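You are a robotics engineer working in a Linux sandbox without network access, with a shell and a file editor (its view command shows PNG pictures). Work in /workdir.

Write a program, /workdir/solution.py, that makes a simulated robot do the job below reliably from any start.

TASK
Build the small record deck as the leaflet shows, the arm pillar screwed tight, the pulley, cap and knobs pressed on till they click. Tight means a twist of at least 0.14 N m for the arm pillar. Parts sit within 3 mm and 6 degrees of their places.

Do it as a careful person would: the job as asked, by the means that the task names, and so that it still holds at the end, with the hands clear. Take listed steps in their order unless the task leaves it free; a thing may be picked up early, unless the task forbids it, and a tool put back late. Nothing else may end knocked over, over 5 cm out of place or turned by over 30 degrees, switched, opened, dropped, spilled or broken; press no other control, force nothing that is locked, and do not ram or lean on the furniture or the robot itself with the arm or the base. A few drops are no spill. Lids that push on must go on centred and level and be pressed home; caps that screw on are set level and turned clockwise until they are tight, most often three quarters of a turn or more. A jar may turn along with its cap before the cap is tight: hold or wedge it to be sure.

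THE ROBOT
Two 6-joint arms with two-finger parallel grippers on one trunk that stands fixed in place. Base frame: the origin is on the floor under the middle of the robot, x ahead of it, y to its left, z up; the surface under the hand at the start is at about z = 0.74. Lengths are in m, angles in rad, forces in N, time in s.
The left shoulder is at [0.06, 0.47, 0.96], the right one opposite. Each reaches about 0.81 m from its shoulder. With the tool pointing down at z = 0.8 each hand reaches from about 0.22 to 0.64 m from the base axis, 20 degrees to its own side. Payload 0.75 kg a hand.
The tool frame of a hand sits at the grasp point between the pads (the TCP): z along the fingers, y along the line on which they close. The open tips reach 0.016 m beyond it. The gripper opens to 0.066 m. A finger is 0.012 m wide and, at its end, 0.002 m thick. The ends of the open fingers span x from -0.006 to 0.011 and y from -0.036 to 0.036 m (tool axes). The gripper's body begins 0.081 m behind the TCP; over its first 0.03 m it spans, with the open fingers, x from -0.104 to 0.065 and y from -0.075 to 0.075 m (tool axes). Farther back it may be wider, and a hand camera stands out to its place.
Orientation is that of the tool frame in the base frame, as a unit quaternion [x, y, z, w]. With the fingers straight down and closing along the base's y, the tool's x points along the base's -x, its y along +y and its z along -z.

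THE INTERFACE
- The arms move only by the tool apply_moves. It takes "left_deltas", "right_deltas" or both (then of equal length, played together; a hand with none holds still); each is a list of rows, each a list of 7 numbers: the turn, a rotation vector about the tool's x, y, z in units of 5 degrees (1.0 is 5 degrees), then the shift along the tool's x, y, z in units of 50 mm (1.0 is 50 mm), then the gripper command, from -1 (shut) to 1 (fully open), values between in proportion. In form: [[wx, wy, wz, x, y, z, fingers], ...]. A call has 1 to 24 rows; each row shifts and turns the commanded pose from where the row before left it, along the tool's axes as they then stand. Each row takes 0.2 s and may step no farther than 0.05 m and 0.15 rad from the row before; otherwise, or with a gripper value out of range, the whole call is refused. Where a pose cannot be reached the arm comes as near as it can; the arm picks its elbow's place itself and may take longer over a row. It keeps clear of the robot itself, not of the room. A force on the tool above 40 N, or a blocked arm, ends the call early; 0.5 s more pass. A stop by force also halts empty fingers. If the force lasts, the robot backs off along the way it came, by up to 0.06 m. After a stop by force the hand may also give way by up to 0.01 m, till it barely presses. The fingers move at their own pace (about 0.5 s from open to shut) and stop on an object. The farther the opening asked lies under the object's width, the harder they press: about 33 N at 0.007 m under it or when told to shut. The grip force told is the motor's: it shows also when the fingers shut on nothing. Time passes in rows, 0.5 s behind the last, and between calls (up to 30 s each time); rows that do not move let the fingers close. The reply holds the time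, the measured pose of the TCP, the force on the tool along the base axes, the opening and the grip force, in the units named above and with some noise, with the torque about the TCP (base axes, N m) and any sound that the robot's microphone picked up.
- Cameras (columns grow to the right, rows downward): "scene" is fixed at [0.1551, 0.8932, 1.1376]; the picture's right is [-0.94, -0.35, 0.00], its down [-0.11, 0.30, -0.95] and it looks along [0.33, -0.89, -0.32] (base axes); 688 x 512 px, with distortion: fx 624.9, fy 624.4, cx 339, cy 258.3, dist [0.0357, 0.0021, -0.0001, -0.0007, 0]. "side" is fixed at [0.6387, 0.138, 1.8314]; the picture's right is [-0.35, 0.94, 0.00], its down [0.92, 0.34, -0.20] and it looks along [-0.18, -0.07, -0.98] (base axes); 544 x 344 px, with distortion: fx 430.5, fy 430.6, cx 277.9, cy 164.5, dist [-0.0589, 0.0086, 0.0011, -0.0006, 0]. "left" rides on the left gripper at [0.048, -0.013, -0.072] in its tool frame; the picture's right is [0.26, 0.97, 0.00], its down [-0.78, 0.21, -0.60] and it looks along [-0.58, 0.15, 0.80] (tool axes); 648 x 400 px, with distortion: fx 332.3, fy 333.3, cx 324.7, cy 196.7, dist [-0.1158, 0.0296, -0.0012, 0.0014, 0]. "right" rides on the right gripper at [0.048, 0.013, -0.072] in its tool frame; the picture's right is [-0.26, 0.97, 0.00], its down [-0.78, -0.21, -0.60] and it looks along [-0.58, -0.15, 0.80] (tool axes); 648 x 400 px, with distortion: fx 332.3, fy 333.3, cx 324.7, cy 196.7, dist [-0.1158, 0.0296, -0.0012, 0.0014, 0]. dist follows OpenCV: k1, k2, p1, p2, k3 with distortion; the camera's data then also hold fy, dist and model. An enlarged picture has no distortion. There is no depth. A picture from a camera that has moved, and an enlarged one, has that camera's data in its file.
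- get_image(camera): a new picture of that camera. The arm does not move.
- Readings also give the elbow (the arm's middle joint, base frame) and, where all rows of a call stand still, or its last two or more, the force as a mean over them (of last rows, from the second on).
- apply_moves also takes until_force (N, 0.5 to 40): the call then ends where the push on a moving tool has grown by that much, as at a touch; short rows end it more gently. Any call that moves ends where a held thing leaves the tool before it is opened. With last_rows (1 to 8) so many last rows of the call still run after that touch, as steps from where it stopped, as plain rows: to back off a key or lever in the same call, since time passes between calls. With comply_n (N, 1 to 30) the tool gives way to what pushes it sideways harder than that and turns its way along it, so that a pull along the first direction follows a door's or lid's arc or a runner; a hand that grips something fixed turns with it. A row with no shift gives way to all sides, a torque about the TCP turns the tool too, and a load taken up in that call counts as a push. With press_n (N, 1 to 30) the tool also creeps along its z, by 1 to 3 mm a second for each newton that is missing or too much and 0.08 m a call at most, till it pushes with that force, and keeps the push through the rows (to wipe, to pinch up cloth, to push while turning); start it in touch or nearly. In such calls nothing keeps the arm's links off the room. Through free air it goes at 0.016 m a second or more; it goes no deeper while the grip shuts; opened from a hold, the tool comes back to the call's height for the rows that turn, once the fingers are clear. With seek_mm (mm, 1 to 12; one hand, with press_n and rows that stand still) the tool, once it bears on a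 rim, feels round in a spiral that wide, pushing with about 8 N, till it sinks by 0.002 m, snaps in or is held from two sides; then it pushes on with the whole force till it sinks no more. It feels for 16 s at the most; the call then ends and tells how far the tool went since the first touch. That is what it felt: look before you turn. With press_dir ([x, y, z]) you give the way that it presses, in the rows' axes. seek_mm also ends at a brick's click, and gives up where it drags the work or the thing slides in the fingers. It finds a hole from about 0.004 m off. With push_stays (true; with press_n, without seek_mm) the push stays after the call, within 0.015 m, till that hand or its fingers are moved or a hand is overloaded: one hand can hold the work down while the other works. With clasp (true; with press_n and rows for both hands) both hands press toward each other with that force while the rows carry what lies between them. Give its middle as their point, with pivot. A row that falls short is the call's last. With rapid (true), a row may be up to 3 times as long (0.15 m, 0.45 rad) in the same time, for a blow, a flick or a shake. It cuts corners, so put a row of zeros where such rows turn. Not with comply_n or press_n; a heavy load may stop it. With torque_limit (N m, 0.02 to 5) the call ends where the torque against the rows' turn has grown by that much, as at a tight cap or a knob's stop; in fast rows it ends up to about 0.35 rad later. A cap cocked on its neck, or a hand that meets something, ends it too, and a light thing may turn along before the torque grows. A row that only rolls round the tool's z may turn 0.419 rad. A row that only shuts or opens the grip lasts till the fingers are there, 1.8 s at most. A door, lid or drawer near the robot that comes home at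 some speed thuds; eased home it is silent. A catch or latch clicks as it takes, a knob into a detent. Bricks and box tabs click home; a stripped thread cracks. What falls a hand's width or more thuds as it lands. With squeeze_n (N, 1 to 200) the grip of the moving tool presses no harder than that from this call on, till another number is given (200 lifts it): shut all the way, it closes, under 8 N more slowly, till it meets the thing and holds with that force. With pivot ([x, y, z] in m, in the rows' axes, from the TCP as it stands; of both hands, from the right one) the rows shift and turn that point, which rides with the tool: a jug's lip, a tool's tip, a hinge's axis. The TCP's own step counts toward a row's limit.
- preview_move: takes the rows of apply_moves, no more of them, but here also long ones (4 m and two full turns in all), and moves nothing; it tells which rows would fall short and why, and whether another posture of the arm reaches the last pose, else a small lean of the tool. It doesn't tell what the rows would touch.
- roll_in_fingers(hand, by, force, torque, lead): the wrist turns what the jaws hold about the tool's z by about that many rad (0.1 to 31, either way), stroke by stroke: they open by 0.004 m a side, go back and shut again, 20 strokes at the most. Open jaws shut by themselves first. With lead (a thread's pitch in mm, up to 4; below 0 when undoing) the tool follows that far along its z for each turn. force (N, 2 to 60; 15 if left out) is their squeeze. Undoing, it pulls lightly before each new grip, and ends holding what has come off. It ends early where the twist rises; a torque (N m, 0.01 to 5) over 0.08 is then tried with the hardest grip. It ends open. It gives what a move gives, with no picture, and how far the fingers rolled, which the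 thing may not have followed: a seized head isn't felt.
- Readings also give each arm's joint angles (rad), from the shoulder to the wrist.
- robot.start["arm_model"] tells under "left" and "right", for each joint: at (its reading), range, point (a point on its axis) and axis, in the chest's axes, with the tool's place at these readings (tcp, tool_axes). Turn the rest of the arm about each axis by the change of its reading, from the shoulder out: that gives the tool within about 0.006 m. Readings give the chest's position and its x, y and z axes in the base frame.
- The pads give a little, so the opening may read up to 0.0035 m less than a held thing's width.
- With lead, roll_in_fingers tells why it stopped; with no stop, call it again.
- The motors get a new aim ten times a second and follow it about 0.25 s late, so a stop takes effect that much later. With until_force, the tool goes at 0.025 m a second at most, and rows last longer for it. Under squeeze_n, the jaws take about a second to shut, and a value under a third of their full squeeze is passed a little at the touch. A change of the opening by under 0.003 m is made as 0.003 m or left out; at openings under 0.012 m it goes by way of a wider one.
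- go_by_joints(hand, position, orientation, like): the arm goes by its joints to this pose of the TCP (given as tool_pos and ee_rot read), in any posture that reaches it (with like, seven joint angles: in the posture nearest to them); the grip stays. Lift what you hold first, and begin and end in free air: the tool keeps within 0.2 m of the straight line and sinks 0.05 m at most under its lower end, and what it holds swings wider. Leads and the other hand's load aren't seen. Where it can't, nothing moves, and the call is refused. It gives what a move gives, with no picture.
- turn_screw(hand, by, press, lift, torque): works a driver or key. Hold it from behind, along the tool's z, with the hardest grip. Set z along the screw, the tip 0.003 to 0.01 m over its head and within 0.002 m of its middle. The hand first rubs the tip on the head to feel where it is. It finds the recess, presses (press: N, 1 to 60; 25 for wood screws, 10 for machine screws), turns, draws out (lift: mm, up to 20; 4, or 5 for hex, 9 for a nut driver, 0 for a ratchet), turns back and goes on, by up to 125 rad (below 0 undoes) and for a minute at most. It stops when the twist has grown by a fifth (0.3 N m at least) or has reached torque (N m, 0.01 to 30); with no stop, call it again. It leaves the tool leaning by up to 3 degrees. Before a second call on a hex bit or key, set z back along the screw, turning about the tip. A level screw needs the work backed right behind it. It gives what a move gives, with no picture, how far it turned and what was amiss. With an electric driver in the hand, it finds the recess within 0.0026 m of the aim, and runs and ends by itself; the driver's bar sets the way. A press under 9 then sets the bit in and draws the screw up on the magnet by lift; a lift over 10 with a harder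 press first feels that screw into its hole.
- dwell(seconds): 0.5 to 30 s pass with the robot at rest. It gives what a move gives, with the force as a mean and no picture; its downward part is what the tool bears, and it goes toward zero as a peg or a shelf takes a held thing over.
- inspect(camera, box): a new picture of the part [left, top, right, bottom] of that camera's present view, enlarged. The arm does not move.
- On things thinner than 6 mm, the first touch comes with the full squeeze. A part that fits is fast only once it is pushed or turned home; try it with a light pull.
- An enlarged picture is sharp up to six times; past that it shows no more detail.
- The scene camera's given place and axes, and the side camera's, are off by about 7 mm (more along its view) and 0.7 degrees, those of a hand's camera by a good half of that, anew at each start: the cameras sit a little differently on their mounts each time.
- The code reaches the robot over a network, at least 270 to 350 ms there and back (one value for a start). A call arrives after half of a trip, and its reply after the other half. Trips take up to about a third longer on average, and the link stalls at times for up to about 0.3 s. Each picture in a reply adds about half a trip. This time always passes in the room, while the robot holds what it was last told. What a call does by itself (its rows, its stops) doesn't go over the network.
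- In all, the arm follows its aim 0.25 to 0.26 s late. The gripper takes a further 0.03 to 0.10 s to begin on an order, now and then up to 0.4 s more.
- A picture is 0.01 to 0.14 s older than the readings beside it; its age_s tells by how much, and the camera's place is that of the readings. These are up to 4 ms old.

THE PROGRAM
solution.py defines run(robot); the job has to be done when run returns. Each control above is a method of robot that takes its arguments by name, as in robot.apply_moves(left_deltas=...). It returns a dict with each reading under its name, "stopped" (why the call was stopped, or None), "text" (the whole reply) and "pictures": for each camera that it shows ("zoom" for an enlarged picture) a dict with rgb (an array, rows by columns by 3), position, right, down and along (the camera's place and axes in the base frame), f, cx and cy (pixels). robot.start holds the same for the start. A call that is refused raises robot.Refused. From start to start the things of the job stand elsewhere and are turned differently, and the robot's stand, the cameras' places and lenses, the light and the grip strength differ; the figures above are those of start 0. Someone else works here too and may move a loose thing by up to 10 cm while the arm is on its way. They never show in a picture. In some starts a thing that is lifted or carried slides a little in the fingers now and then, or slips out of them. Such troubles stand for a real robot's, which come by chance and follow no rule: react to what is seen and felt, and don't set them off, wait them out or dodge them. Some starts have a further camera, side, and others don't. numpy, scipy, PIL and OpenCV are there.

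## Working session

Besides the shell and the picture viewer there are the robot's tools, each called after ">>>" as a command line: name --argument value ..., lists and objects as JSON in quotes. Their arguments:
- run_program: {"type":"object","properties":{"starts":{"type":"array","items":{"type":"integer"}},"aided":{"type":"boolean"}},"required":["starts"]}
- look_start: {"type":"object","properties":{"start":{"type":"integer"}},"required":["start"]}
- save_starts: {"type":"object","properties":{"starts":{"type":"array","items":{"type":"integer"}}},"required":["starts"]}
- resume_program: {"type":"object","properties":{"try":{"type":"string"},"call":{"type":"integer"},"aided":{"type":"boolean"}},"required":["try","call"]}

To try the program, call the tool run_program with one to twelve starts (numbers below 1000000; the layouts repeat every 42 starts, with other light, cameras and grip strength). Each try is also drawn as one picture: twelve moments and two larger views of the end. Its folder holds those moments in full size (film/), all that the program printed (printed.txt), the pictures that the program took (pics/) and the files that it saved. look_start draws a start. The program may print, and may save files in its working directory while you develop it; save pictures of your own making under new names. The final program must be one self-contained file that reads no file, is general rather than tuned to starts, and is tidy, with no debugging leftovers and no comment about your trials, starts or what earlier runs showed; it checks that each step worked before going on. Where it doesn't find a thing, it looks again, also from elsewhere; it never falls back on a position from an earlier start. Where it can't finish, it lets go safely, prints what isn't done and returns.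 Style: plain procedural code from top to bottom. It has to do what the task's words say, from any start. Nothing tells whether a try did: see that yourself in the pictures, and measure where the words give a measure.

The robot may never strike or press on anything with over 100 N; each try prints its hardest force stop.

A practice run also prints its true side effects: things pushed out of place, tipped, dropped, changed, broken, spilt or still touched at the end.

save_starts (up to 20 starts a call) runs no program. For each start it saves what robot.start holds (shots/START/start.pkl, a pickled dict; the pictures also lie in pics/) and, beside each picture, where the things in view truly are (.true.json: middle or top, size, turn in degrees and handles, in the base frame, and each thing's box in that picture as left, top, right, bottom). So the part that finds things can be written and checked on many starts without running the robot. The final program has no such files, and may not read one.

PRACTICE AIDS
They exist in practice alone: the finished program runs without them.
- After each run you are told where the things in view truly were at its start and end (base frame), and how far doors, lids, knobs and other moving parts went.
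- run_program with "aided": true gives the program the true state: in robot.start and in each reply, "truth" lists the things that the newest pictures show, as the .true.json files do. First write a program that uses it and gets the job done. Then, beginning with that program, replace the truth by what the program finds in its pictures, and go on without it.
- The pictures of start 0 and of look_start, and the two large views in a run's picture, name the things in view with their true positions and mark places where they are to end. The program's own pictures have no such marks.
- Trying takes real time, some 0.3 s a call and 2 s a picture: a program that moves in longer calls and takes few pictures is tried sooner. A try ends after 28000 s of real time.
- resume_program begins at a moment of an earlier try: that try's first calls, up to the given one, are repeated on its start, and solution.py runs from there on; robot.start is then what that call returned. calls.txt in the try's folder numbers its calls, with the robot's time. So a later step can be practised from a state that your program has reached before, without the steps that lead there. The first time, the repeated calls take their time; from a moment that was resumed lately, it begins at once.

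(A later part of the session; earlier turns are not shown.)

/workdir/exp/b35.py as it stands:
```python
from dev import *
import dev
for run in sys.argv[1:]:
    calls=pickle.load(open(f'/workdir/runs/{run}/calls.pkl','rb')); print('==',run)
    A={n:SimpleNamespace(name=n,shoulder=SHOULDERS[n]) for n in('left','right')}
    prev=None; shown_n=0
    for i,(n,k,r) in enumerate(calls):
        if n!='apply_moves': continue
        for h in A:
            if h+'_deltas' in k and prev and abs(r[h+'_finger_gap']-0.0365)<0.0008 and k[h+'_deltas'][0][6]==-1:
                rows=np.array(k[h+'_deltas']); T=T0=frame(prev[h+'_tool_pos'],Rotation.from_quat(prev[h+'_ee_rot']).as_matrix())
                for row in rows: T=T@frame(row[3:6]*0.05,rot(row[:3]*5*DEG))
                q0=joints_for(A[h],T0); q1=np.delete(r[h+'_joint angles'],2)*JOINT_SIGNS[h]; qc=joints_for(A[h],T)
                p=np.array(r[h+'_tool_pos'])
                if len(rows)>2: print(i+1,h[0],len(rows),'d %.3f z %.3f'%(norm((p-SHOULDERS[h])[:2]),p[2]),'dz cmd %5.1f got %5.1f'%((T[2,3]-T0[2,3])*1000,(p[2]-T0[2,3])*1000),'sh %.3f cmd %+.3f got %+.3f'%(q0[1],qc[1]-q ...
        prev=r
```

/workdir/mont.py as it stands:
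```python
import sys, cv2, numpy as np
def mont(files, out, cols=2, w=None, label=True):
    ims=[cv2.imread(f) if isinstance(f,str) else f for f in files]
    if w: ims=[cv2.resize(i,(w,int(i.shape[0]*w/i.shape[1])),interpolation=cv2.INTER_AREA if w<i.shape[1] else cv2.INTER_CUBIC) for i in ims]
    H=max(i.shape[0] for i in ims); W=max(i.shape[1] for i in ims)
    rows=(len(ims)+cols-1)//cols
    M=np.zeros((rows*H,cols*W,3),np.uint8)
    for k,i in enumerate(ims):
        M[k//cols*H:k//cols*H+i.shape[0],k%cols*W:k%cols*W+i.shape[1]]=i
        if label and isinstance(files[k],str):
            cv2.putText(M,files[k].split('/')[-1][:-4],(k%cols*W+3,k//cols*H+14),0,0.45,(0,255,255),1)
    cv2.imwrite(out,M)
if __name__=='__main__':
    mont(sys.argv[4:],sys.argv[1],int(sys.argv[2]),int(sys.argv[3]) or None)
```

>>> run_program --starts '[34,76,90,68,61,87,95,120]'

```text
start 34: the program ran to its end; ended at 1816 s after 905 calls; force stops 0; side effects: none; picture: runs/044_start34/film.png
truly, at the start (base frame, m): deck plinth middle [0.551, -0.168, 0.776], turned 178.0 degrees; idler wheel middle [0.401, 0.082, 0.756], turned 87.0 degrees; platter spindle middle [0.373, 0.264, 0.775], turned 28.0 degrees; deck platter middle [0.565, 0.174, 0.767], turned -63.0 degrees; record weight middle [0.64, -0.435, 0.758], turned -2.0 degrees; arm rest middle [0.48, -0.475, 0.776], turned -90.0 degrees; tone arm middle [0.563, -0.335, 0.77], turned -90.0 degrees; counterweight middle [0.456, -0.351, 0.762], turned -116.0 degrees; headshell middle [0.431, -0.483, 0.76], turned 107.0 degrees; motor pulley middle [0.369, -0.119, 0.757], turned 37.0 degrees; arm pillar middle [0.451, -0.424, 0.763], turned 107.0 degrees; pivot cap middle [0.491, -0.409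, 0.757], turned 163.0 degrees; deck knob middle [0.427, -0.308, 0.758], turned -70.0 degrees; deck knob middle [0.661, -0.387, 0.758], turned 30.0 degrees; record deck parts board middle [0.525, -0.14, 0.756], turned -90.0 degrees
truly, at the end (base frame, m): deck plinth middle [0.52, -0.191, 0.776], turned 170.0 degrees; idler wheel middle [0.577, -0.25, 0.795], turned 65.0 degrees; platter spindle middle [0.543, -0.203, 0.799], turned -66.0 degrees; deck platter middle [0.543, -0.203, 0.807], turned -50.0 degrees; record weight middle [0.543, -0.203, 0.832], turned 28.0 degrees; arm rest middle [0.42, -0.153, 0.798], turned -10.0 degrees; tone arm middle [0.414, -0.19, 0.818], turned 170.0 degrees; counterweight middle [0.402, -0.251, 0.818], turned -10.0 degrees; headshell middle [0.428, -0.114, 0.814], turned 170.0 degrees; arm pillar middle [0.407, -0.227, 0.811], turned -180.0 degrees; pivot cap middle [0.407, -0.227, 0.833], turned -176.0 degrees; deck knob middle [0.648, -0.136, 0.796], turned -111.0 degrees; deck knob middle [0.478, -0.102, 0.796], turned 41.0 degrees
The record deck is built.

start 76: the program ran to its end; ended at 1691 s after 871 calls; force stops 0; side effects: none; picture: runs/044_start76/film.png
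truly, at the start (base frame, m): deck plinth middle [0.551, -0.168, 0.776], turned 178.0 degrees; idler wheel middle [0.401, 0.082, 0.756], turned 87.0 degrees; platter spindle middle [0.373, 0.264, 0.775], turned 28.0 degrees; deck platter middle [0.565, 0.174, 0.767], turned -63.0 degrees; record weight middle [0.64, -0.435, 0.758], turned -2.0 degrees; arm rest middle [0.48, -0.475, 0.776], turned -90.0 degrees; tone arm middle [0.563, -0.335, 0.77], turned -90.0 degrees; counterweight middle [0.456, -0.351, 0.762], turned -116.0 degrees; headshell middle [0.431, -0.483, 0.76], turned 107.0 degrees; motor pulley middle [0.369, -0.119, 0.757], turned 37.0 degrees; arm pillar middle [0.451, -0.424, 0.763], turned 107.0 degrees; pivot cap middle [0.491, -0.409, 0.757], turned 163.0 degrees; deck knob middle [0.427, -0.308, 0.758], turned -70.0 degrees; deck knob middle [0.661, -0.387, 0.758], turned 30.0 degrees; record deck parts board middle [0.525, -0.14, 0.756], turned -90.0 degrees
truly, at the end (base frame, m): deck plinth middle [0.515, -0.188, 0.776], turned 178.0 degrees; idler wheel middle [0.579, -0.239, 0.795], turned 54.0 degrees; platter spindle middle [0.54, -0.197, 0.799], turned -35.0 degrees; deck platter middle [0.54, -0.197, 0.807], turned -54.0 degrees; record weight middle [0.539, -0.197, 0.832], turned 27.0 degrees; arm rest middle [0.41, -0.165, 0.798], turned -2.0 degrees; tone arm middle [0.409, -0.202, 0.818], turned 178.0 degrees; counterweight middle [0.407, -0.264, 0.818], turned -2.0 degrees; headshell middle [0.412, -0.124, 0.814], turned 178.0 degrees; arm pillar middle [0.408, -0.24, 0.811], turned 178.0 degrees; pivot cap middle [0.408, -0.24, 0.833], turned -165.0 degrees; deck knob middle [0.634, -0.117, 0.796], turned -141.0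 degrees; deck knob middle [0.461, -0.106, 0.796], turned 51.0 degrees
The record deck is built.

start 90: the program ran to its end; ended at 1647 s after 881 calls; force stops 0; side effects: none; picture: runs/044_start90/film.png
truly, at the start (base frame, m): deck plinth middle [0.515, -0.09, 0.776], turned -90.0 degrees; idler wheel middle [0.372, 0.2, 0.756], turned 108.0 degrees; platter spindle middle [0.376, 0.321, 0.775], turned -150.0 degrees; deck platter middle [0.622, 0.186, 0.767], turned -92.0 degrees; record weight middle [0.68, -0.395, 0.758], turned 78.0 degrees; arm rest middle [0.48, -0.425, 0.776], turned -90.0 degrees; tone arm middle [0.563, -0.285, 0.77], turned -90.0 degrees; counterweight middle [0.378, -0.427, 0.762], turned -86.0 degrees; headshell middle [0.512, -0.347, 0.76], turned -145.0 degrees; motor pulley middle [0.419, 0.096, 0.757], turned -173.0 degrees; arm pillar middle [0.429, -0.344, 0.763], turned 37.0 degrees; pivot cap middle [0.607, -0.407, 0.757], turned -90.0 degrees; deck knob middle [0.354, -0.337, 0.753], turned -38.0 degrees; deck knob middle [0.421, -0.416, 0.758], turned -36.0 degrees; record deck parts board middle [0.525, -0.09, 0.756], turned -90.0 degrees
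truly, at the end (base frame, m): deck plinth middle [0.512, -0.091, 0.776], turned -91.0 degrees; idler wheel middle [0.563, -0.026, 0.795], turned -174.0 degrees; platter spindle middle [0.521, -0.067, 0.799], turned -12.0 degrees; deck platter middle [0.521, -0.066, 0.807], turned -54.0 degrees; record weight middle [0.521, -0.067, 0.832], turned 155.0 degrees; arm rest middle [0.49, -0.196, 0.798], turned -92.0 degrees; tone arm middle [0.528, -0.196, 0.818], turned -92.0 degrees; counterweight middle [0.59, -0.198, 0.818], turned 88.0 degrees; headshell middle [0.449, -0.194, 0.814], turned -91.0 degrees; arm pillar middle [0.565, -0.197, 0.811], turned -138.0 degrees; pivot cap middle [0.565, -0.197, 0.833], turned -43.0 degrees; deck knob middle [0.44, 0.027, 0.796], turned 169.0 degrees; deck knob middle [0.431, -0.146, 0.796], turned 3.0 degrees
The record deck is built.

start 68: the program ran to its end; ended at 1827 s after 922 calls; force stops 0; side effects: none; picture: runs/044_start68/film.png
truly, at the start (base frame, m): deck plinth middle [0.548, -0.043, 0.776], turned -162.0 degrees; idler wheel middle [0.369, 0.345, 0.746], turned -110.0 degrees; platter spindle middle [0.459, 0.375, 0.754], turned 0.0 degrees; deck platter middle [0.626, 0.232, 0.767], turned 90.0 degrees; record weight middle [0.378, -0.401, 0.758], turned 127.0 degrees; arm rest middle [0.48, -0.425, 0.776], turned -90.0 degrees; tone arm middle [0.563, -0.285, 0.77], turned -90.0 degrees; counterweight middle [0.58, -0.358, 0.762], turned 79.0 degrees; headshell middle [0.578, -0.406, 0.76], turned -2.0 degrees; motor pulley middle [0.357, -0.15, 0.747], turned 13.0 degrees; arm pillar middle [0.508, -0.389, 0.763], turned 30.0 degrees; pivot cap middle [0.473,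 -0.33, 0.757], turned -69.0 degrees; deck knob middle [0.377, -0.214, 0.758], turned 130.0 degrees; deck knob middle [0.437, -0.377, 0.758], turned 106.0 degrees; record deck parts board middle [0.525, -0.09, 0.756], turned -90.0 degrees
truly, at the end (base frame, m): deck plinth middle [0.549, -0.037, 0.776], turned -165.0 degrees; idler wheel middle [0.625, -0.067, 0.795], turned -114.0 degrees; platter spindle middle [0.576, -0.038, 0.799], turned 139.0 degrees; deck platter middle [0.576, -0.038, 0.807], turned 76.0 degrees; record weight middle [0.575, -0.038, 0.832], turned 92.0 degrees; arm rest middle [0.443, -0.045, 0.798], turned 16.0 degrees; tone arm middle [0.452, -0.082, 0.818], turned -164.0 degrees; counterweight middle [0.469, -0.141, 0.818], turned -164.0 degrees; headshell middle [0.431, -0.007, 0.814], turned -165.0 degrees; motor pulley middle [0.628, -0.038, 0.795], turned 19.0 degrees; arm pillar middle [0.462, -0.117, 0.811], turned -116.0 degrees; pivot cap middle [0.462, -0.117, 0.833], turned -43.0 degrees; deck knob middle [0.643, 0.066, 0.796], turned 93.0 degrees; deck knob middle [0.474, 0.026, 0.796], turned -170.0 degrees
platter: the arm was stopped
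arm pillar: the arm was stopped
The record deck is built.

start 61: the program ran to its end; ended at 1909 s after 1003 calls; force stops 0; side effects: none; picture: runs/044_start61/film.png
truly, at the start (base frame, m): deck plinth middle [0.517, -0.116, 0.776], turned -90.0 degrees; idler wheel middle [0.401, 0.175, 0.756], turned -156.0 degrees; platter spindle middle [0.418, 0.253, 0.785], turned -71.0 degrees; deck platter middle [0.585, 0.235, 0.767], turned 135.0 degrees; record weight middle [0.681, -0.443, 0.758], turned 95.0 degrees; arm rest middle [0.485, -0.452, 0.776], turned -90.0 degrees; tone arm middle [0.567, -0.311, 0.77], turned -90.0 degrees; counterweight middle [0.508, -0.405, 0.762], turned -1.0 degrees; headshell middle [0.466, -0.376, 0.76], turned -170.0 degrees; motor pulley middle [0.396, -0.116, 0.757], turned -3.0 degrees; arm pillar middle [0.407, -0.391, 0.763], turned -67.0 degrees; pivot cap middle [0.383, -0.437, 0.757], turned -16.0 degrees; deck knob middle [0.433, -0.31, 0.758], turned -144.0 degrees; deck knob middle [0.642, -0.352, 0.758], turned -158.0 degrees; record deck parts board middle [0.527, -0.116, 0.756], turned -90.0 degrees
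truly, at the end (base frame, m): deck plinth middle [0.514, -0.118, 0.776], turned -91.0 degrees; idler wheel middle [0.563, -0.053, 0.795], turned 123.0 degrees; platter spindle middle [0.522, -0.093, 0.799], turned -53.0 degrees; deck platter middle [0.522, -0.094, 0.807], turned 134.0 degrees; record weight middle [0.522, -0.094, 0.832], turned 162.0 degrees; arm rest middle [0.492, -0.223, 0.798], turned -90.0 degrees; tone arm middle [0.53, -0.224, 0.818], turned -90.0 degrees; counterweight middle [0.592, -0.224, 0.818], turned -90.0 degrees; headshell middle [0.451, -0.223, 0.814], turned -91.0 degrees; motor pulley middle [0.537, -0.043, 0.795], turned 28.0 degrees; arm pillar middle [0.567, -0.224, 0.811], turned -100.0 degrees; pivot cap middle [0.567, -0.224, 0.833], turned -10.0 degrees; deck knob middle [0.441, 0.0, 0.796], turned -167.0 degrees; deck knob middle [0.433, -0.173, 0.796], turned -178.0 degrees
volume knob: it is not on its seat
The record deck is built.

start 87: the program ran to its end; ended at 1585 s after 829 calls; force stops 0; side effects: none; picture: runs/044_start87/film.png
truly, at the start (base frame, m): deck plinth middle [0.465, -0.04, 0.776], turned -90.0 degrees; idler wheel middle [0.306, 0.299, 0.753], turned -133.0 degrees; platter spindle middle [0.375, 0.27, 0.785], turned -135.0 degrees; deck platter middle [0.559, 0.233, 0.767], turned 164.0 degrees; record weight middle [0.631, -0.363, 0.758], turned 39.0 degrees; arm rest middle [0.43, -0.375, 0.776], turned -90.0 degrees; tone arm middle [0.513, -0.235, 0.77], turned -90.0 degrees; counterweight middle [0.566, -0.341, 0.762], turned 17.0 degrees; headshell middle [0.4, -0.265, 0.76], turned 126.0 degrees; motor pulley middle [0.305, 0.019, 0.747], turned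 91.0 degrees; arm pillar middle [0.332, -0.368, 0.763], turned 5.0 degrees; pivot cap middle [0.417, -0.334, 0.757], turned 158.0 degrees; deck knob middle [0.59, -0.075, 0.758], turned -91.0 degrees; deck knob middle [0.551, -0.383, 0.758], turned -116.0 degrees; record deck parts board middle [0.475, -0.04, 0.756], turned -90.0 degrees
truly, at the end (base frame, m): deck plinth middle [0.433, -0.054, 0.776], turned -101.0 degrees; idler wheel middle [0.494, 0.001, 0.795], turned -6.0 degrees; platter spindle middle [0.446, -0.031, 0.799], turned -114.0 degrees; deck platter middle [0.446, -0.031, 0.807], turned 128.0 degrees; record weight middle [0.446, -0.031, 0.832], turned 118.0 degrees; arm rest middle [0.395, -0.154, 0.798], turned -100.0 degrees; tone arm middle [0.432, -0.161, 0.818], turned -100.0 degrees; counterweight middle [0.494, -0.171, 0.818], turned 80.0 degrees; headshell middle [0.355, -0.147, 0.814], turned -100.0 degrees; arm pillar middle [0.468, -0.167, 0.811], turned -109.0 degrees; pivot cap middle [0.468, -0.167, 0.833], turned 168.0 degrees; deck knob middle [0.345, -0.094, 0.796], turned 137.0 degrees; deck knob middle [0.381, 0.075, 0.796], turned -56.0 degrees
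The record deck is built.

start 95: the program ran to its end; ended at 2565 s after 1224 calls; force stops 0; side effects: none; picture: runs/044_start95/film.png
truly, at the start (base frame, m): deck plinth middle [0.561, -0.019, 0.776], turned -173.0 degrees; idler wheel middle [0.36, 0.252, 0.754], turned -116.0 degrees; platter spindle middle [0.368, 0.338, 0.785], turned -60.0 degrees; deck platter middle [0.577, 0.343, 0.767], turned 157.0 degrees; record weight middle [0.482, -0.247, 0.758], turned -60.0 degrees; arm rest middle [0.48, -0.325, 0.776], turned -90.0 degrees; tone arm middle [0.563, -0.185, 0.77], turned -90.0 degrees; counterweight middle [0.433, -0.2, 0.762], turned -88.0 degrees; headshell middle [0.554, -0.3, 0.76], turned -42.0 degrees; motor pulley middle [0.576, 0.165, 0.757], turned 4.0 degrees; arm pillar middle [0.668, -0.259, 0.763], turned 53.0 degrees; pivot cap middle [0.386, -0.292, 0.757], turned 26.0 degrees; deck knob middle [0.673, -0.37, 0.758], turned -14.0 degrees; deck knob middle [0.635, -0.331, 0.758], turned 76.0 degrees; record deck parts board middle [0.525, 0.01, 0.756], turned -90.0 degrees
truly, at the end (base frame, m): deck plinth middle [0.56, -0.019, 0.776], turned -173.0 degrees; idler wheel middle [0.631, -0.059, 0.795], turned 128.0 degrees; platter spindle middle [0.586, -0.024, 0.799], turned 64.0 degrees; deck platter middle [0.586, -0.024, 0.807], turned 170.0 degrees; record weight middle [0.586, -0.024, 0.832], turned -2.0 degrees; arm rest middle [0.454, -0.012, 0.798], turned -173.0 degrees; tone arm middle [0.459, -0.05, 0.818], turned -174.0 degrees; counterweight middle [0.465, -0.112, 0.818], turned 6.0 degrees; headshell middle [0.45, 0.028, 0.814], turned -173.0 degrees; motor pulley middle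 [0.638, -0.032, 0.795], turned 26.0 degrees; arm pillar middle [0.463, -0.087, 0.811], turned -149.0 degrees; pivot cap middle [0.463, -0.087, 0.833], turned 43.0 degrees; deck knob middle [0.495, 0.053, 0.796], turned -13.0 degrees; deck knob middle [0.667, 0.07, 0.796], turned 106.0 degrees
platter: a pose is out of the arm's reach
platter: the arm was stopped
platter: the arm was stopped
platter: the arm was stopped
platter: the arm was stopped
platter: the arm was stopped
platter: the arm was stopped
platter: the arm was stopped
The record deck is built.

start 120: the program ran to its end; ended at 2175 s after 1089 calls; force stops 0; side effects: none; picture: runs/044_start120/film.png
truly, at the start (base frame, m): deck plinth middle [0.491, 0.059, 0.776], turned 15.0 degrees; idler wheel middle [0.384, 0.311, 0.756], turned -173.0 degrees; platter spindle middle [0.362, 0.476, 0.775], turned -7.0 degrees; deck platter middle [0.544, 0.344, 0.767], turned 72.0 degrees; record weight middle [0.587, -0.248, 0.758], turned -1.0 degrees; arm rest middle [0.427, -0.277, 0.776], turned -90.0 degrees; tone arm middle [0.509, -0.136, 0.77], turned -90.0 degrees; counterweight middle [0.401, -0.154, 0.762], turned 65.0 degrees; headshell middle [0.63, -0.151, 0.76], turned -93.0 degrees; motor pulley middle [0.313, 0.238, 0.757], turned 5.0 degrees; arm pillar middle [0.35, -0.282, 0.763], turned -90.0 degrees; pivot cap middle [0.318, -0.161, 0.757], turned 64.0 degrees; deck knob middle [0.442, -0.317, 0.758], turned -58.0 degrees; deck knob middle [0.371, -0.212, 0.758], turned 75.0 degrees; record deck parts board middle [0.47, 0.058, 0.756], turned -90.0 degrees
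truly, at the end (base frame, m): deck plinth middle [0.477, 0.091, 0.776], turned 17.0 degrees; idler wheel middle [0.4, 0.118, 0.795], turned 178.0 degrees; platter spindle middle [0.451, 0.091, 0.799], turned -44.0 degrees; deck platter middle [0.451, 0.092, 0.807], turned 20.0 degrees; record weight middle [0.451, 0.092, 0.832], turned 86.0 degrees; arm rest middle [0.584, 0.104, 0.798], turned -162.0 degrees; tone arm middle [0.572, 0.14, 0.818], turned 17.0 degrees; counterweight middle [0.554, 0.199, 0.818], turned 17.0 degrees; headshell middle [0.595, 0.065, 0.814], turned 17.0 degrees; motor pulley middle [0.399, 0.09, 0.795], turned -86.0 degrees; arm pillar middle [0.561, 0.175, 0.811], turned 166.0 degrees; pivot cap middle [0.561, 0.175, 0.833], turned 91.0 degrees; deck knob middle [0.555, 0.032, 0.796], turned -40.0 degrees; deck knob middle [0.388, -0.015, 0.796], turned 91.0 degrees
platter: the arm was stopped
The record deck is built.
```

```bash
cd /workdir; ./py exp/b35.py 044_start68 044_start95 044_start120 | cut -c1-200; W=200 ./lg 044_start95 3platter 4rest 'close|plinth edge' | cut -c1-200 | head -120
```

```text
== 044_start68
245 l 6 d 0.605 z 0.786 dz cmd  31.2 got   0.9 sh 0.836 cmd -0.066 got -0.009 el 1.54 cmd +0.018 got +0.006 F [ 6.7 -1.9 -8.3] 
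246 l 8 d 0.603 z 0.800 dz cmd  14.8 got  13.2 sh 0.827 cmd -0.035 got -0.035 el 1.54 cmd +0.008 got +0.012 F [ 7.5 -1.1 -8.5] 
294 l 6 d 0.597 z 0.787 dz cmd  31.2 got   0.8 sh 0.820 cmd -0.067 got -0.012 el 1.57 cmd +0.019 got +0.013 F [ 7.1 -1.5 -8.6] 
295 l 9 d 0.598 z 0.802 dz cmd  19.6 got  14.7 sh 0.807 cmd -0.036 got -0.032 el 1.58 cmd -0.007 got +0.002 F [ 1.8 -0.7 -8.9] 
297 l 23 d 0.713 z 0.859 dz cmd  26.9 got  56.6 sh 0.774 cmd +0.243 got +0.205 el 1.59 cmd -0.650 got -0.665 F [ 1.7 -0.8 -3.1] 
300 l 5 d 0.717 z 0.856 dz cmd   4.0 got  -3.0 sh 0.979 cmd +0.014 got +0.023 el 0.92 cmd -0.026 got -0.027 F [-8.7  6.7 -1.6] 
325 l 3 d 0.715 z 0.824 dz cmd  14.7 got  -0.2 sh 1.040 cmd -0.025 got +0.002 el 0.93 cmd +0.007 got -0.004 F [-2.1  1.2 -1.6] 
== 044_start95
303 l 6 d 0.518 z 0.791 dz cmd  29.4 got   5.8 sh 0.655 cmd -0.068 got -0.020 el 1.81 cmd +0.012 got +0.009 F [ 6.1  0.2 -8.4] 
304 l 8 d 0.520 z 0.808 dz cmd  19.1 got  17.1 sh 0.635 cmd -0.037 got -0.038 el 1.82 cmd -0.011 got -0.002 F [ 1.9 -0.4 -7.1] 
306 l 24 d 0.582 z 0.861 dz cmd  32.8 got  52.8 sh 0.596 cmd +0.052 got +0.015 el 1.82 cmd -0.300 got -0.297 F [-5.9  2.6 -3.3] 
307 l 24 d 0.647 z 0.885 dz cmd  27.2 got  23.8 sh 0.611 cmd +0.119 got +0.126 el 1.52 cmd -0.343 got -0.346 F [-7.5  5.1 -3.6] 
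308 l 24 d 0.712 z 0.915 dz cmd  33.0 got  30.4 sh 0.736 cmd +0.162 got +0.168 el 1.17 cmd -0.343 got -0.350 F [-8.   9.6 -4.5] 
309 l 5 d 0.706 z 0.858 dz cmd -60.1 got -57.2 sh 0.903 cmd +0.071 got +0.074 el 0.83 cmd +0.038 got +0.023 F [-3.   3.5 -1.6] 
312 l 24 d 0.701 z 0.862 dz cmd  57.3 got   3.9 sh 0.977 cmd -0.209 got -0.001 el 0.85 cmd +0.069 got -0.035 F [ 3.5 -3.9 -3.2] now the measured one
313 l 24 d 0.697 z 0.875 dz cmd  55.2 got  13.5 sh 0.978 cmd -0.209 got -0.004 el 0.81 cmd +0.089 got -0.057 F [ 2.5 -2.7 -2.4] now the measured one
314 l 24 d 0.690 z 0.878 dz cmd  38.4 got   2.6 sh 0.975 cmd -0.201 got -0.003 el 0.75 cmd +0.140 got -0.025 F [ 0.8 -1.5 -2.3] now the measured one
315 l 24 d 0.680 z 0.873 dz cmd  30.0 got  -4.6 sh 0.972 cmd -0.201 got -0.000 el 0.73 cmd +0.178 got -0.006 F [-7.8  8.3 -3.7] now the measured one
316 l 24 d 0.657 z 0.861 dz cmd   9.2 got -12.7 sh 0.973 cmd -0.155 got -0.003 el 0.72 cmd +0.177 got +0.011 F [ 0.6  0.6 -4. ] now the measured one
317 l 24 d 0.631 z 0.873 dz cmd  25.2 got  12.7 sh 0.971 cmd -0.157 got -0.016 el 0.73 cmd +0.163 got -0.040 F [-8.3  7.5 -4. ] now the measured one
366 l 6 d 0.531 z 0.808 dz cmd  33.0 got   2.7 sh 0.847 cmd -0.059 got -0.002 el 1.27 cmd -0.008 got -0.007 F [ 0.3  0.5 -7.2] 
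367 l 8 d 0.529 z 0.822 dz cmd  12.0 got  13.3 sh 0.844 cmd -0.027 got -0.027 el 1.26 cmd +0.010 got +0.005 F [ 3.5 -4.4 -7. ] 
369 l 24 d 0.590 z 0.911 dz cmd  67.4 got  89.7 sh 0.816 cmd -0.106 got -0.153 el 1.27 cmd -0.147 got -0.135 F [-5.   4.7 -3.7] 
370 l 24 d 0.675 z 0.966 dz cmd  54.8 got  54.6 sh 0.663 cmd +0.067 got +0.072 el 1.13 cmd -0.186 got -0.195 F [-4.6  5.  -4.1] 
371 l 19 d 0.707 z 0.857 dz cmd -114.9 got -109.4 sh 0.732 cmd +0.241 got +0.252 el 0.94 cmd -0.036 got -0.070 F [ 1.7 -1.2 -1.5] 
374 l 6 d 0.711 z 0.859 dz cmd   8.2 got   2.2 sh 0.984 cmd +0.006 got +0.007 el 0.87 cmd -0.018 got -0.006 F [-6.5  3.6 -1.9] 
391 l 3 d 0.711 z 0.829 dz cmd  22.7 got   2.1 sh 1.027 cmd -0.027 got -0.001 el 0.91 cmd -0.010 got -0.004 F [-5.7  3.8 -3. ] 
== 044_start120
211 l 6 d 0.493 z 0.798 dz cmd  30.8 got   3.2 sh 0.554 cmd -0.058 got -0.009 el 1.76 cmd -0.011 got -0.004 F [ 1.9 -0.7 -8.6] 
212 l 8 d 0.494 z 0.814 dz cmd  15.0 got  16.4 sh 0.545 cmd -0.031 got -0.035 el 1.75 cmd -0.007 got -0.001 F [ 1.9 -1.6 -8.9] 
291 CHECKPOINT 3platter 291
296 #168 examine platter merit 0.73 edge 0.73 n 1236 at [576.39 349.38 766.6] axis [0. -0. 1.] 
296 #169 plan platter ('left', 45, (0.26), (1.04))
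298 #170 measure platter merit 0.68 edge 0.80 n 414 moved [0.12 0.08 0.13 0.02 0.15 0.] 
305 #175 measure platter merit 0.67 edge 0.76 n 346 moved [0.46 0.31 0.14 -0.08 -0.19 0.18] 
305 #176 measure platter merit 0.67 edge 0.76 n 346 moved [0.47 0.33 0.14 -0.09 -0.17 0.34] 
310 #177 measure platter merit 0.13 edge 0.22 n 343 moved [2.13 -0.73 0.19 -0.59 -1.61 0.09] 
310 #178 measure platter merit 0.66 edge 0.75 n 382 moved [10.72 -5.92 -3.61 -9.03 -15.03 -0.6] 
311 #179 plinth edge 0.78 n 92 moved [-0.16 0.11 -0.05 -0. 0.08 0.02] 
311 #180 reach plinth ('left', array([-0.81, 0.98, 0.85, 0.29, 0.59, 2.71]), array([-0.79, 1.23, 0.2 , 0.11, 1.23, 2.89]), array([0. , 0.1 , 0.22, 0.04, 0.15, 0.04]), ['attempt', 'advance', 'install',
311 #181 SETBACK plinth platter: a pose is out of the arm's reach
312 ! apply_moves stopped in row 10 (left hand): the arm was blocked; the commanded pose is now the measured one stops so far: 1 | stopped in row 10 (left hand): the arm was blocked; the commanded pos
312 #182 SETBACK plinth platter: the arm was stopped
313 ! apply_moves stopped in row 10 (left hand): the arm was blocked; the commanded pose is now the measured one stops so far: 2 | stopped in row 10 (left hand): the arm was blocked; the commanded pos
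313 #183 SETBACK plinth platter: the arm was stopped
314 ! apply_moves stopped in row 10 (left hand): the arm was blocked; the commanded pose is now the measured one stops so far: 3 | stopped in row 10 (left hand): the arm was blocked; the commanded pos
314 #184 SETBACK plinth platter: the arm was stopped
315 ! apply_moves stopped in row 9 (left hand): the arm was blocked; the commanded pose is now the measured one stops so far: 4 | stopped in row 9 (left hand): the arm was blocked; the commanded pose 
315 #185 SETBACK plinth platter: the arm was stopped
316 ! apply_moves stopped in row 12 (left hand): the arm was blocked; the commanded pose is now the measured one stops so far: 5 | stopped in row 12 (left hand): the arm was blocked; the commanded pos
316 #186 SETBACK plinth platter: the arm was stopped
317 ! apply_moves stopped in row 14 (left hand): the arm was blocked; the commanded pose is now the measured one stops so far: 6 | stopped in row 14 (left hand): the arm was blocked; the commanded pos
317 #187 SETBACK plinth platter: the arm was stopped
318 ! apply_moves stopped in row 23 (left hand): the held thing left the tool; the commanded pose is now the measured one stops so far: 6 | stopped in row 23 (left hand): the held thing left the tool;
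318 #188 SETBACK plinth platter: the arm was stopped
324 #189 plinth edge 0.62 n 261 moved [0.17 0.15 -0.08 0.06 0.04 0.07] 
326 #190 plinth edge 0.65 n 212 moved [0.26 0.34 -0.26 -0.01 0.01 -0.1] 
328 #191 plinth edge 0.67 n 266 moved [-0.04 0.39 0.04 0.04 0.01 0.03] 
330 #192 plinth edge 0.00 n 0 moved [0. 0. 0. 0. 0. 0.] 
332 #193 plinth edge 0.00 n 0 moved [0. 0. 0. 0. 0. 0.] 
334 #194 plinth edge 0.70 n 32 moved [-0.23 0.38 0.84 0.07 -0.06 0.05] 
336 #195 plinth edge 0.00 n 0 moved [0. 0. 0. 0. 0. 0.] 
339 #196 plinth edge 0.27 n 15 moved [-0.24 -0.09 0.01 -0. 0.01 -0.01] 
341 #197 plinth edge 0.00 n 0 moved [0. 0. 0. 0. 0. 0.] 
343 #198 plinth edge 0.00 n 0 moved [0. 0. 0. 0. 0. 0.] 
345 #199 plinth edge 0.00 n 0 moved [0. 0. 0. 0. 0. 0.] 
345 #200 board plinth [-1.48 -0.56 -0.98 0. 0. 0.21]
347 #201 plinth edge 0.45 n 260 moved [-0.6 0.11 -0.51 0.05 0.1 -0.02] 
349 #202 plinth edge 0.49 n 170 moved [-0.7 -0.23 -0.14 -0.01 0.04 -0.05] 
351 #203 plinth edge 0.48 n 250 moved [-0.62 -1.01 0.29 -0.13 0.03 -0.11] 
353 #204 plinth edge 0.60 n 249 moved [0.12 -0.46 0.15 -0.04 -0.02 -0.04] 
357 #205 examine platter merit 0.72 edge 0.74 n 1052 at [487.87 151.58 786.4] axis [-0.03 0.23 0.97] 
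357 #206 plan platter ('left', 40, (0.25), (1.06))
359 #207 measure platter merit 0.67 edge 0.79 n 413 moved [0.03 -0.23 0.45 0.13 0.06 -0.01] 
368 #214 measure platter merit 0.73 edge 0.83 n 337 moved [-0.19 0.58 0.26 -0.28 0.3 0.09] 
368 #215 measure platter merit 0.71 edge 0.83 n 338 moved [-0.2 0.58 0.26 -0.3 0.32 0.23] 
372 #216 measure platter merit 0.70 edge 0.79 n 337 moved [0.33 0.21 0.11 0.41 0.23 0.14] 
372 #217 measure platter merit 0.70 edge 0.78 n 338 moved [0.34 0.21 0.11 0.41 0.24 0.27] 
375 #218 measure platter merit 0.67 edge 0.76 n 344 moved [-0.3 -0.26 0.13 -0.07 0.15 -0.1] 
375 #219 measure platter merit 0.67 edge 0.76 n 344 moved [-0.32 -0.27 0.12 -0.07 0.14 -0.22] 
384 #228 slide platter [23.24 23.98 1.01 -0.94 -0. 5.6 -3.5 -4.5]
385 #229 slide platter [21.24 21.94 1.22 -0.39 -0. 3. -2.8 -3.]
386 #230 slide platter [15.24 18.36 1.03 0.1 -0. -7.3 5.4 -2.1]
387 #231 slide platter [9.24 12.05 1.65 0.07 -0. 3.8 -1.5 -2.6]
388 #232 slide platter [3.24 7.49 1.52 0.11 -0. 0.1 0.7 -1.]
389 #233 slide platter [-2.76 1.93 1.42 0.13 -0. 1. 0.4 -1.4]
390 #234 slide platter [-3. 1.04 1.35 0.13 -0. 0.8 0.8 -0.9]
390 #235 tried platter [-0.16 0.13 -0. 1.04 0.56 0.68 -0.09]
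397 #236 plinth edge 0.67 n 145 moved [-0.15 -0.11 0.01 -0.02 -0.01 -0.02] 
398 #237 measure platter merit 0.68 edge 0.82 n 700 moved [0.12 -0.03 0.22 0.01 -0.12 0.] 
398 #238 seated platter [-25.11 8.05 4.22]
398 #239 error platter [0.22 0.1 0.12]
```

```bash
cd /workdir && for s in 68 120; do W=260 ./lg 044_start$s 3platter 4rest 'close|plinth edge|slide' | cut -c1-260 | head -30; done; W=260 ./lg 044_start68 5pillar 6arm 'close|plinth edge|slide' | cut -c1-260 | head -30;  W=260 ./lg 044_start61 11knob 12weight 'close|plinth edge' | cut -c1-200 | head -90
```

```text
233 CHECKPOINT 3platter 233
238 #129 examine platter merit 0.70 edge 0.80 n 1217 at [629.56 229.18 765.89] axis [0. 0. 1.] 
238 #130 plan platter ('left', 54, (0.37), (1.24))
240 #131 measure platter merit 0.66 edge 0.76 n 407 moved [-1.66 -0.38 -0.54 -0.2 0.32 0.] 
247 #136 measure platter merit 0.69 edge 0.77 n 279 moved [-0.55 0.19 -0.37 -0.54 -0.51 -0.09] 
247 #137 measure platter merit 0.69 edge 0.76 n 279 moved [-0.56 0.19 -0.37 -0.54 -0.52 -0.18] 
248 ! apply_moves stopped in row 7 (left hand): the held thing left the tool; the commanded pose is now the measured one stopped in row 7 (left hand): the held thing left the tool; the commanded pose is now the measured one
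248 #138 SETBACK plinth platter: the arm was stopped
255 #139 plinth edge 0.72 n 261 moved [0.43 0.05 0.27 -0.03 0.01 0.08] 
257 #140 plinth edge 0.75 n 181 moved [0.07 0.07 -0.39 -0.06 -0.05 0.09] 
259 #141 plinth edge 0.76 n 284 moved [-0.23 -0.22 -0.13 -0.02 0.03 -0.01] 
261 #142 plinth edge 0.00 n 0 moved [0. 0. 0. 0. 0. 0.] 
263 #143 plinth edge 0.00 n 0 moved [0. 0. 0. 0. 0. 0.] 
265 #144 plinth edge 0.00 n 0 moved [0. 0. 0. 0. 0. 0.] 
267 #145 plinth edge 0.00 n 0 moved [0. 0. 0. 0. 0. 0.] 
270 #146 plinth edge 0.52 n 44 moved [-0.02 -0.08 0.15 -0.01 -0.02 -0.02] 
272 #147 plinth edge 0.63 n 119 moved [-0.17 -0.12 -0.07 0.01 -0.04 -0.04] 
274 #148 plinth edge 0.00 n 0 moved [0. 0. 0. 0. 0. 0.] 
276 #149 plinth edge 0.55 n 25 moved [0.22 0.03 -0.31 0.04 -0.01 0.03] 
276 #150 board plinth [-2.04 -0.81 -0.26 0. 0. 0.11]
278 #151 plinth edge 0.72 n 141 moved [0.02 0.26 -0.55 0.08 0.01 -0.01] 
280 #152 plinth edge 0.65 n 15 moved [0.17 0.04 -0.02 0. -0.01 0.01] 
282 #153 plinth edge 0.86 n 108 moved [-0.06 -0.45 0.13 -0.02 0.01 -0.05] 
284 #154 plinth edge 0.69 n 171 moved [-0.19 0.14 -0.45 0.06 0.01 -0.02] 
288 #155 examine platter merit 0.71 edge 0.79 n 1203 at [624.27 229.51 765.8] axis [0. 0. 1.] 
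288 #156 plan platter ('left', 54, (0.41), (1.28))
290 #157 measure platter merit 0.66 edge 0.77 n 412 moved [-1.34 -0.78 -0.21 -0.26 0.23 0.] 
296 #161 measure platter merit 0.68 edge 0.76 n 282 moved [-0.43 0.41 -0.46 -0.31 -0.52 -0.07] 
296 #162 measure platter merit 0.68 edge 0.77 n 281 moved [-0.42 0.4 -0.47 -0.32 -0.54 -0.14] 
298 #163 measure platter merit 0.66 edge 0.74 n 278 moved [-0.52 0.52 -0.49 -0.36 -0.25 -0.12] 
199 CHECKPOINT 3platter 199
203 #109 examine platter merit 0.75 edge 0.76 n 1237 at [537.6 350.05 768.44] axis [0. 0. 1.] 
203 #110 plan platter ('left', 18, (0.2), (0.22))
205 #111 measure platter merit 0.70 edge 0.82 n 341 moved [-0.02 -0.09 -0.64 0.08 -0.26 0.] 
213 #117 measure platter merit 0.74 edge 0.84 n 347 moved [-0.1 -0.16 0.36 0.14 0.05 -0.03] 
213 #118 measure platter merit 0.73 edge 0.85 n 347 moved [-0.1 -0.16 0.36 0.15 0.05 -0.06] 
214 ! apply_moves stopped in row 21 (left hand): the held thing left the tool; the commanded pose is now the measured one stopped in row 21 (left hand): the held thing left the tool; the commanded pose is now the measured one
214 #119 SETBACK plinth platter: the arm was stopped
219 #120 plinth edge 0.79 n 258 moved [-0.22 0.11 -0.01 0.06 0.03 0.] 
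221 #121 plinth edge 0.80 n 231 moved [-0.21 -0.17 -0. 0.01 0.01 -0.04] 
223 #122 plinth edge 0.79 n 169 moved [0.14 0.23 0.15 0.02 -0.03 -0.01] 
225 #123 plinth edge 0.00 n 0 moved [0. 0. 0. 0. 0. 0.] 
227 #124 plinth edge 0.00 n 0 moved [0. 0. 0. 0. 0. 0.] 
229 #125 plinth edge 0.68 n 59 moved [0.03 -0.24 0.83 -0.08 -0.03 -0.] 
231 #126 plinth edge 0.00 n 0 moved [0. 0. 0. 0. 0. 0.] 
234 #127 plinth edge 0.00 n 0 moved [0. 0. 0. 0. 0. 0.] 
236 #128 plinth edge 0.00 n 0 moved [0. 0. 0. 0. 0. 0.] 
238 #129 plinth edge 0.00 n 0 moved [0. 0. 0. 0. 0. 0.] 
240 #130 plinth edge 0.00 n 0 moved [0. 0. 0. 0. 0. 0.] 
240 #131 board plinth [0.39 -0.5 -0.65 0. 0. 0.1]
243 #132 plinth edge 0.87 n 213 moved [0.17 0.08 0.11 0.01 -0.02 0.07] 
244 #133 measure platter merit 0.71 edge 0.86 n 693 moved [0.45 -0.19 0.02 -0.12 -0.04 -0.01] 
244 #134 seated platter [-24.62 7.7 4.02]
244 #135 error platter [0.02 0.47 0.13]
368 CHECKPOINT 5pillar 368
372 #227 examine pillar merit 0.63 edge 0.74 n 461 at [511.71 -392.11 761.65] axis [-0.52 -0.86 -0.01] 
372 #228 plan pillar ('right', 49, (0.16), (0.36))
375 #229 measure pillar merit 0.65 edge 0.77 n 249 moved [0.08 0. -1.52 -0.55 0.33 0.53] 
383 #235 measure pillar merit 0.59 edge 0.66 n 240 moved [-0.06 -0.69 -0.18 0.21 -0.1 -0.16] 
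383 #236 measure pillar merit 0.59 edge 0.66 n 240 moved [-0.05 -0.7 -0.18 0.23 -0.1 -0.17] 
386 #237 measure pillar merit 0.70 edge 0.80 n 235 moved [0.01 0.03 0.21 -0.33 0.21 0.] 
386 #238 measure pillar merit 0.70 edge 0.80 n 235 moved [0.02 0.03 0.21 -0.34 0.21 0.] 
387 #239 plinth edge 0.61 n 229 moved [0.14 0.05 0.09 -0.05 -0.05 0.05] 
389 #240 plinth edge 0.65 n 232 moved [-0.01 0.3 0.25 0. -0.04 0.04] 
389 #241 measure pillar merit 0.66 edge 0.76 n 177 moved [0.05 0.15 0.1 0.07 -0.09 -0.] 
389 #242 measure pillar merit 0.66 edge 0.76 n 177 moved [0.07 0.17 0.09 0.08 -0.12 0.] 
398 #253 tried pillar [-0.3 -0.21 -0. 3.83 -0.72 0.38 -0.11]
403 #254 plinth edge 0.72 n 264 moved [0.21 -0.34 -0.1 -0.04 -0.05 -0.12] 
404 #255 measure pillar merit 0.51 edge 0.72 n 267 moved [0.42 0.16 4.89 0.08 0.08 0.] 
404 #256 seated pillar [104.55 54.97 5.09]
404 #257 error pillar [4.89 0.46 0.11]
404 #258 stroke pillar ('right', (180.0), 0.0)
407 #259 measure pillar merit 0.56 edge 0.71 n 289 moved [-0.09 -0.37 -0.08 -0.03 0.08 0.] 
415 #264 turn pillar ([0.07, 0.05, 0.08, 0.0], [])
421 #265 measure pillar merit 0.60 edge 0.73 n 294 moved [-0.86 -0.64 0.06 -0.03 0.09 0.] 
429 #270 turn pillar ([0.0, 0.03, 0.03, 0.02], [])
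435 #271 measure pillar merit 0.61 edge 0.73 n 291 moved [-0.25 -0.28 0.31 -0.05 0.11 0.] 
444 #277 turn pillar ([0.09, 0.03, 0.07, 0.03], [])
450 #278 measure pillar merit 0.59 edge 0.72 n 292 moved [-1.02 -0.49 0.51 -0.04 0.08 0.] 
459 #284 turn pillar ([0.05, 0.05, 0.05, 0.0], [])
465 #285 measure pillar merit 0.59 edge 0.72 n 292 moved [-1.39 -0.89 0.52 -0.06 0.08 0.] 
473 #290 turn pillar ([0.04, 0.01, 0.02, 0.04], [])
479 #291 measure pillar merit 0.58 edge 0.72 n 294 moved [-1.21 -0.75 1.11 -0.03 0.06 0.] 
487 #296 turn pillar ([0.05, 0.0, 0.03, 0.01], [])
782 CHECKPOINT 11knob 782
786 #553 examine knob merit 0.64 edge 0.79 n 454 at [635.16 -361.87 759.67] axis [-0.01 -0. 1.] 
786 #554 plan knob ('right', 11, (0.19), (0.19))
788 #555 measure knob merit 0.43 edge 0.77 n 265 moved [-0.53 0.36 1.3 0.11 0.03 0.] 
797 #562 measure knob merit 0.60 edge 0.76 n 264 moved [-0.27 0.08 -1.45 -0.28 0.58 0.03] 
797 #563 measure knob merit 0.60 edge 0.76 n 264 moved [-0.27 0.07 -1.46 -0.33 0.6 0.05] 
799 #564 measure knob merit 0.66 edge 0.76 n 267 moved [-0.32 -0.19 -1.34 -0.54 0.33 0.01] 
799 #565 measure knob merit 0.66 edge 0.77 n 266 moved [-0.32 -0.2 -1.34 -0.59 0.32 0.02] 
800 #566 plinth edge 0.74 n 323 moved [-0.65 0.07 -0.02 -0.02 0.04 -0.1] 
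802 #567 plinth edge 0.70 n 324 moved [-0.09 0.05 0.02 -0.02 0.02 0.03] 
802 #568 measure knob merit 0.61 edge 0.72 n 106 moved [-0.16 -0.15 0.05 -0.01 -0.02 -0.] 
802 #569 measure knob merit 0.61 edge 0.71 n 105 moved [-0.2 -0.18 0.11 -0.06 -0.01 -0.] 
807 #575 slide knob [9.12 10.73 0. 0.27 -0. -5. -3.8 0.2]
808 #576 slide knob [7.12 8.15 -0.24 -0.03 0. -4.5 -3.4 3.6]
809 #577 slide knob [5.12 8.05 -0.35 -0.13 0. -9.7 -8.6 8.3]
810 #578 slide knob [3.12 6.49 -2.33 -2.12 0. 1.4 2.2 11.8]
811 #579 slide knob [1.12 6.37 -2.34 -2.23 0. -1.2 0.1 11.7]
811 #580 tried knob [-0.31 -0.25 0. 6.37 0.03 0.13 -0.08]
818 #584 slide knob [9.33 10.53 -0.18 -0.36 0. -2.2 -1.7 8.9]
819 #585 slide knob [7.33 10.07 -0.86 -1.18 0. 0.6 0.1 14.8]
823 #590 slide knob [8.71 10.72 -0.01 0.04 -0. -5.2 -2.7 4.]
824 #591 slide knob [6.71 10.63 -0.22 0.01 0. -4.7 -2.9 5.5]
825 #592 slide knob [4.71 10.22 -0.85 -0.59 0. -5.6 -4.7 10.1]
825 #593 tried knob [-1.09 -0.87 0. 10.22 -0.26 -0.06 -0.13]
832 #597 slide knob [10.09 9.35 0.91 -0.39 -0. -5.5 -4.6 1.7]
833 #598 slide knob [7.35 8.2 -1.1 -0.1 0. -3. -1.8 0.9]
834 #599 slide knob [5.35 7.21 -1.27 -0.83 0. -3.9 -3.1 3.2]
835 #600 slide knob [3.35 6.09 -2.6 -2.12 0. 3. 1.7 12.4]
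836 #601 slide knob [1.35 5.77 -2.73 -2.29 0. 0.5 -0.6 11.4]
837 #602 slide knob [-3. 4.6 -3.12 -2.95 0. -1.9 -1.7 11.8]
838 #603 lean knob [4.07 0.1 1.6 11.4 -0.]
839 #604 lean knob [3.44 4.7 3.2 15. -0.]
840 #605 lean knob [2.93 3.3 1.8 17.5 -0.]
840 #606 tried knob [1.09 0.87 -0. 4.6 -0.68 0.67 -0.04]
846 #607 plinth edge 0.79 n 281 moved [0.27 -0.54 0.13 0. -0.12 -0.01] 
847 #608 measure knob merit 0.11 edge 0.19 n 251 moved [-0.19 0.68 -0.1 -0.14 -0.44 -0.03] 
849 #609 plinth edge 0.85 n 277 moved [0.09 0.22 -0.08 -0.01 0.05 -0.05] 
850 #610 measure knob merit 0.14 edge 0.25 n 188 moved [-3.66 -0.16 -7.87 4.28 0.88 -0.69] 
852 #611 plinth edge 0.86 n 202 moved [0.26 0.03 0.18 0.03 -0.12 -0.05] 
853 #612 measure knob merit 0.19 edge 0.21 n 208 moved [0.33 3.86 -3.29 -2.36 -1.8 -0.53] 
853 #613 SETBACK plinth volume knob: it is not on its seat
855 #614 plinth edge 0.72 n 207 moved [0.09 -0.07 0.03 -0. 0.04 -0.11] 
857 #615 plinth edge 0.67 n 213 moved [-0.51 -0.24 0.09 -0.02 -0.01 0.09] 
859 #616 plinth edge 0.67 n 174 moved [-0.06 -0.01 0.08 -0. -0.01 0.07] 
861 #617 plinth edge 0.00 n 0 moved [0. 0. 0. 0. 0. 0.] 
863 #618 plinth edge 0.00 n 0 moved [0. 0. 0. 0. 0. 0.] 
865 #619 plinth edge 0.00 n 0 moved [0. 0. 0. 0. 0. 0.] 
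867 #620 plinth edge 0.00 n 0 moved [0. 0. 0. 0. 0. 0.] 
870 #621 plinth edge 0.71 n 57 moved [0.14 -0.18 0.78 -0.07 -0.04 0.] 
872 #622 plinth edge 0.74 n 51 moved [0.08 -0.06 0.33 -0.03 -0.03 -0.] 
874 #623 plinth edge 0.00 n 0 moved [0. 0. 0. 0. 0. 0.] 
876 #624 plinth edge 0.00 n 0 moved [0. 0. 0. 0. 0. 0.] 
876 #625 board plinth [-2.52 0.51 -0.43 0. 0. 0.1]
879 #626 plinth edge 0.70 n 285 moved [0.26 0.01 0.03 0.01 0.01 -0.04] 
881 #627 plinth edge 0.72 n 223 moved [0.24 0.5 0.07 0.07 -0.03 0.04] 
883 #628 plinth edge 0.77 n 225 moved [0.31 -0.37 0.04 -0.04 -0.04 -0.04] 
885 #629 plinth edge 0.77 n 259 moved [-0.05 0.14 0.11 -0.01 -0.02 0.09] 
887 #630 plinth edge 0.78 n 244 moved [0.31 0.08 0.32 0.01 -0.08 -0.01] 
891 #631 examine knob merit 0.50 edge 0.78 n 386 at [432.96 -176.22 801.83] axis [0.54 0.41 0.74] 
891 #632 plan knob ('right', 18, (0.18), (0.28))
893 #633 measure knob merit 0.46 edge 0.72 n 250 moved [0.36 0.14 0.08 -0.16 0.01 0.11] 
901 #639 measure knob merit 0.70 edge 0.79 n 268 moved [0.72 -0.15 0.84 -0.74 -2.89 2.05] 
901 #640 measure knob merit 0.71 edge 0.84 n 267 moved [0.78 -0.22 0.88 -1.02 -3.12 2.34] 
903 #641 measure knob merit 0.64 edge 0.77 n 274 moved [-0.24 -0.41 0.71 -3.29 -1.29 -0.07] 
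903 #642 measure knob merit 0.64 edge 0.81 n 274 moved [-0.3 -0.5 0.75 -3.77 -1.2 -0.09] 
904 #643 plinth edge 0.83 n 234 moved [0. 0.27 -0.04 0.02 -0.04 -0.08] 
906 #644 plinth edge 0.81 n 238 moved [-0.07 0.24 -0.07 0.01 -0.06 -0.06] 
906 #645 measure knob merit 0.60 edge 0.74 n 107 moved [-0.22 -0.07 -0.16 -0.1 0.07 0.] 
906 #646 measure knob merit 0.60 edge 0.75 n 105 moved [-0.31 -0.13 -0.13 -0.36 0.22 0.01] 
912 #653 slide knob [9.26 9.5 -0.06 0.28 0. -4.3 -4.1 2.2]
913 #654 slide knob [7.26 8.32 -0.09 -0.67 -0. -6.5 -6.9 5.]
914 #655 slide knob [5.26 8.05 -0.57 -0.68 -0. -1.2 -0.7 12.9]
915 #656 slide knob [3.26 7.9 -1.45 -0.43 -0. -2.3 -0.9 14.2]
916 #657 slide knob [1.26 7.46 -2.03 -0.25 -0. -2.3 0.4 18.1]
916 #658 tried knob [-0.29 -0.27 -0. 7.46 -0.5 0.98 -0.64]
923 #662 slide knob [9.02 9.65 -0.44 0.01 -0. -3.3 -3.9 1.4]
924 #663 slide knob [7.02 8.94 -0.66 0.19 -0. -3.4 -2.9 1.4]
925 #664 slide knob [5.02 6.02 -1.23 -0.49 -0. 3.1 2.6 3.]
926 #665 slide knob [3.02 4.41 -1.44 -0.62 -0. 1.9 1.2 2.6]
927 #666 slide knob [-2.98 1.79 -1.2 -0.81 -0. 0.6 2.8 5.]
927 #667 tried knob [-1.02 -0.95 -0. 1.79 -0.28 0.05 -0.05]
932 #668 plinth edge 0.87 n 237 moved [-0.24 -0.06 -0.16 -0.04 -0.01 -0.02] 
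933 #669 measure knob merit 0.39 edge 0.71 n 252 moved [-0.56 0.32 1.83 0.19 -0.08 -0.01] 
933 #670 seated knob [55.7 -80.57 3.83]
933 #671 error knob [1.83 0.64 0.21]
933 #672 press plan knob ('right', 0, (0.0))
940 #678 touch plinth [-5.8 -4.9 1.7 -0.48 -0.12 -1.8]
941 #679 touch plinth [-6.3 -4.8 2.8 0.16 0.21 -1.73]
942 #680 touch plinth [-6.6 -3.8 5.7 0.58 0.43 -1.75]
943 #681 press plinth [10. 0. 4.7 4.1 14.1 1.08 -0.17 -0.63 0.]
```

```bash
cd /workdir && grep -h "left the tool" runs/0[34]*/log.txt | wc -l; grep -l "left the tool" runs/0[34]*/log.txt; for f in runs/0[34]*/log.txt; do awk -v f=$f '/CHECKPOINT/{tag=$4} /left the tool/{print f, tag, $1, $8, $9}' $f; done; python3 mont.py tmp/m.png 3 600 runs/044_start95/n/17[5678]_*.jpg runs/044_start95/n/205_*.jpg
```

```text
5
runs/037_start57/log.txt
runs/044_start120/log.txt
runs/044_start68/log.txt
runs/044_start95/log.txt
runs/037_start57/log.txt 12weight 774 6 (right
runs/044_start120/log.txt 3platter 214 21 (left
runs/044_start68/log.txt 3platter 248 7 (left
runs/044_start68/log.txt 5pillar 532 1 (right
runs/044_start95/log.txt 3platter 318 23 (left
```

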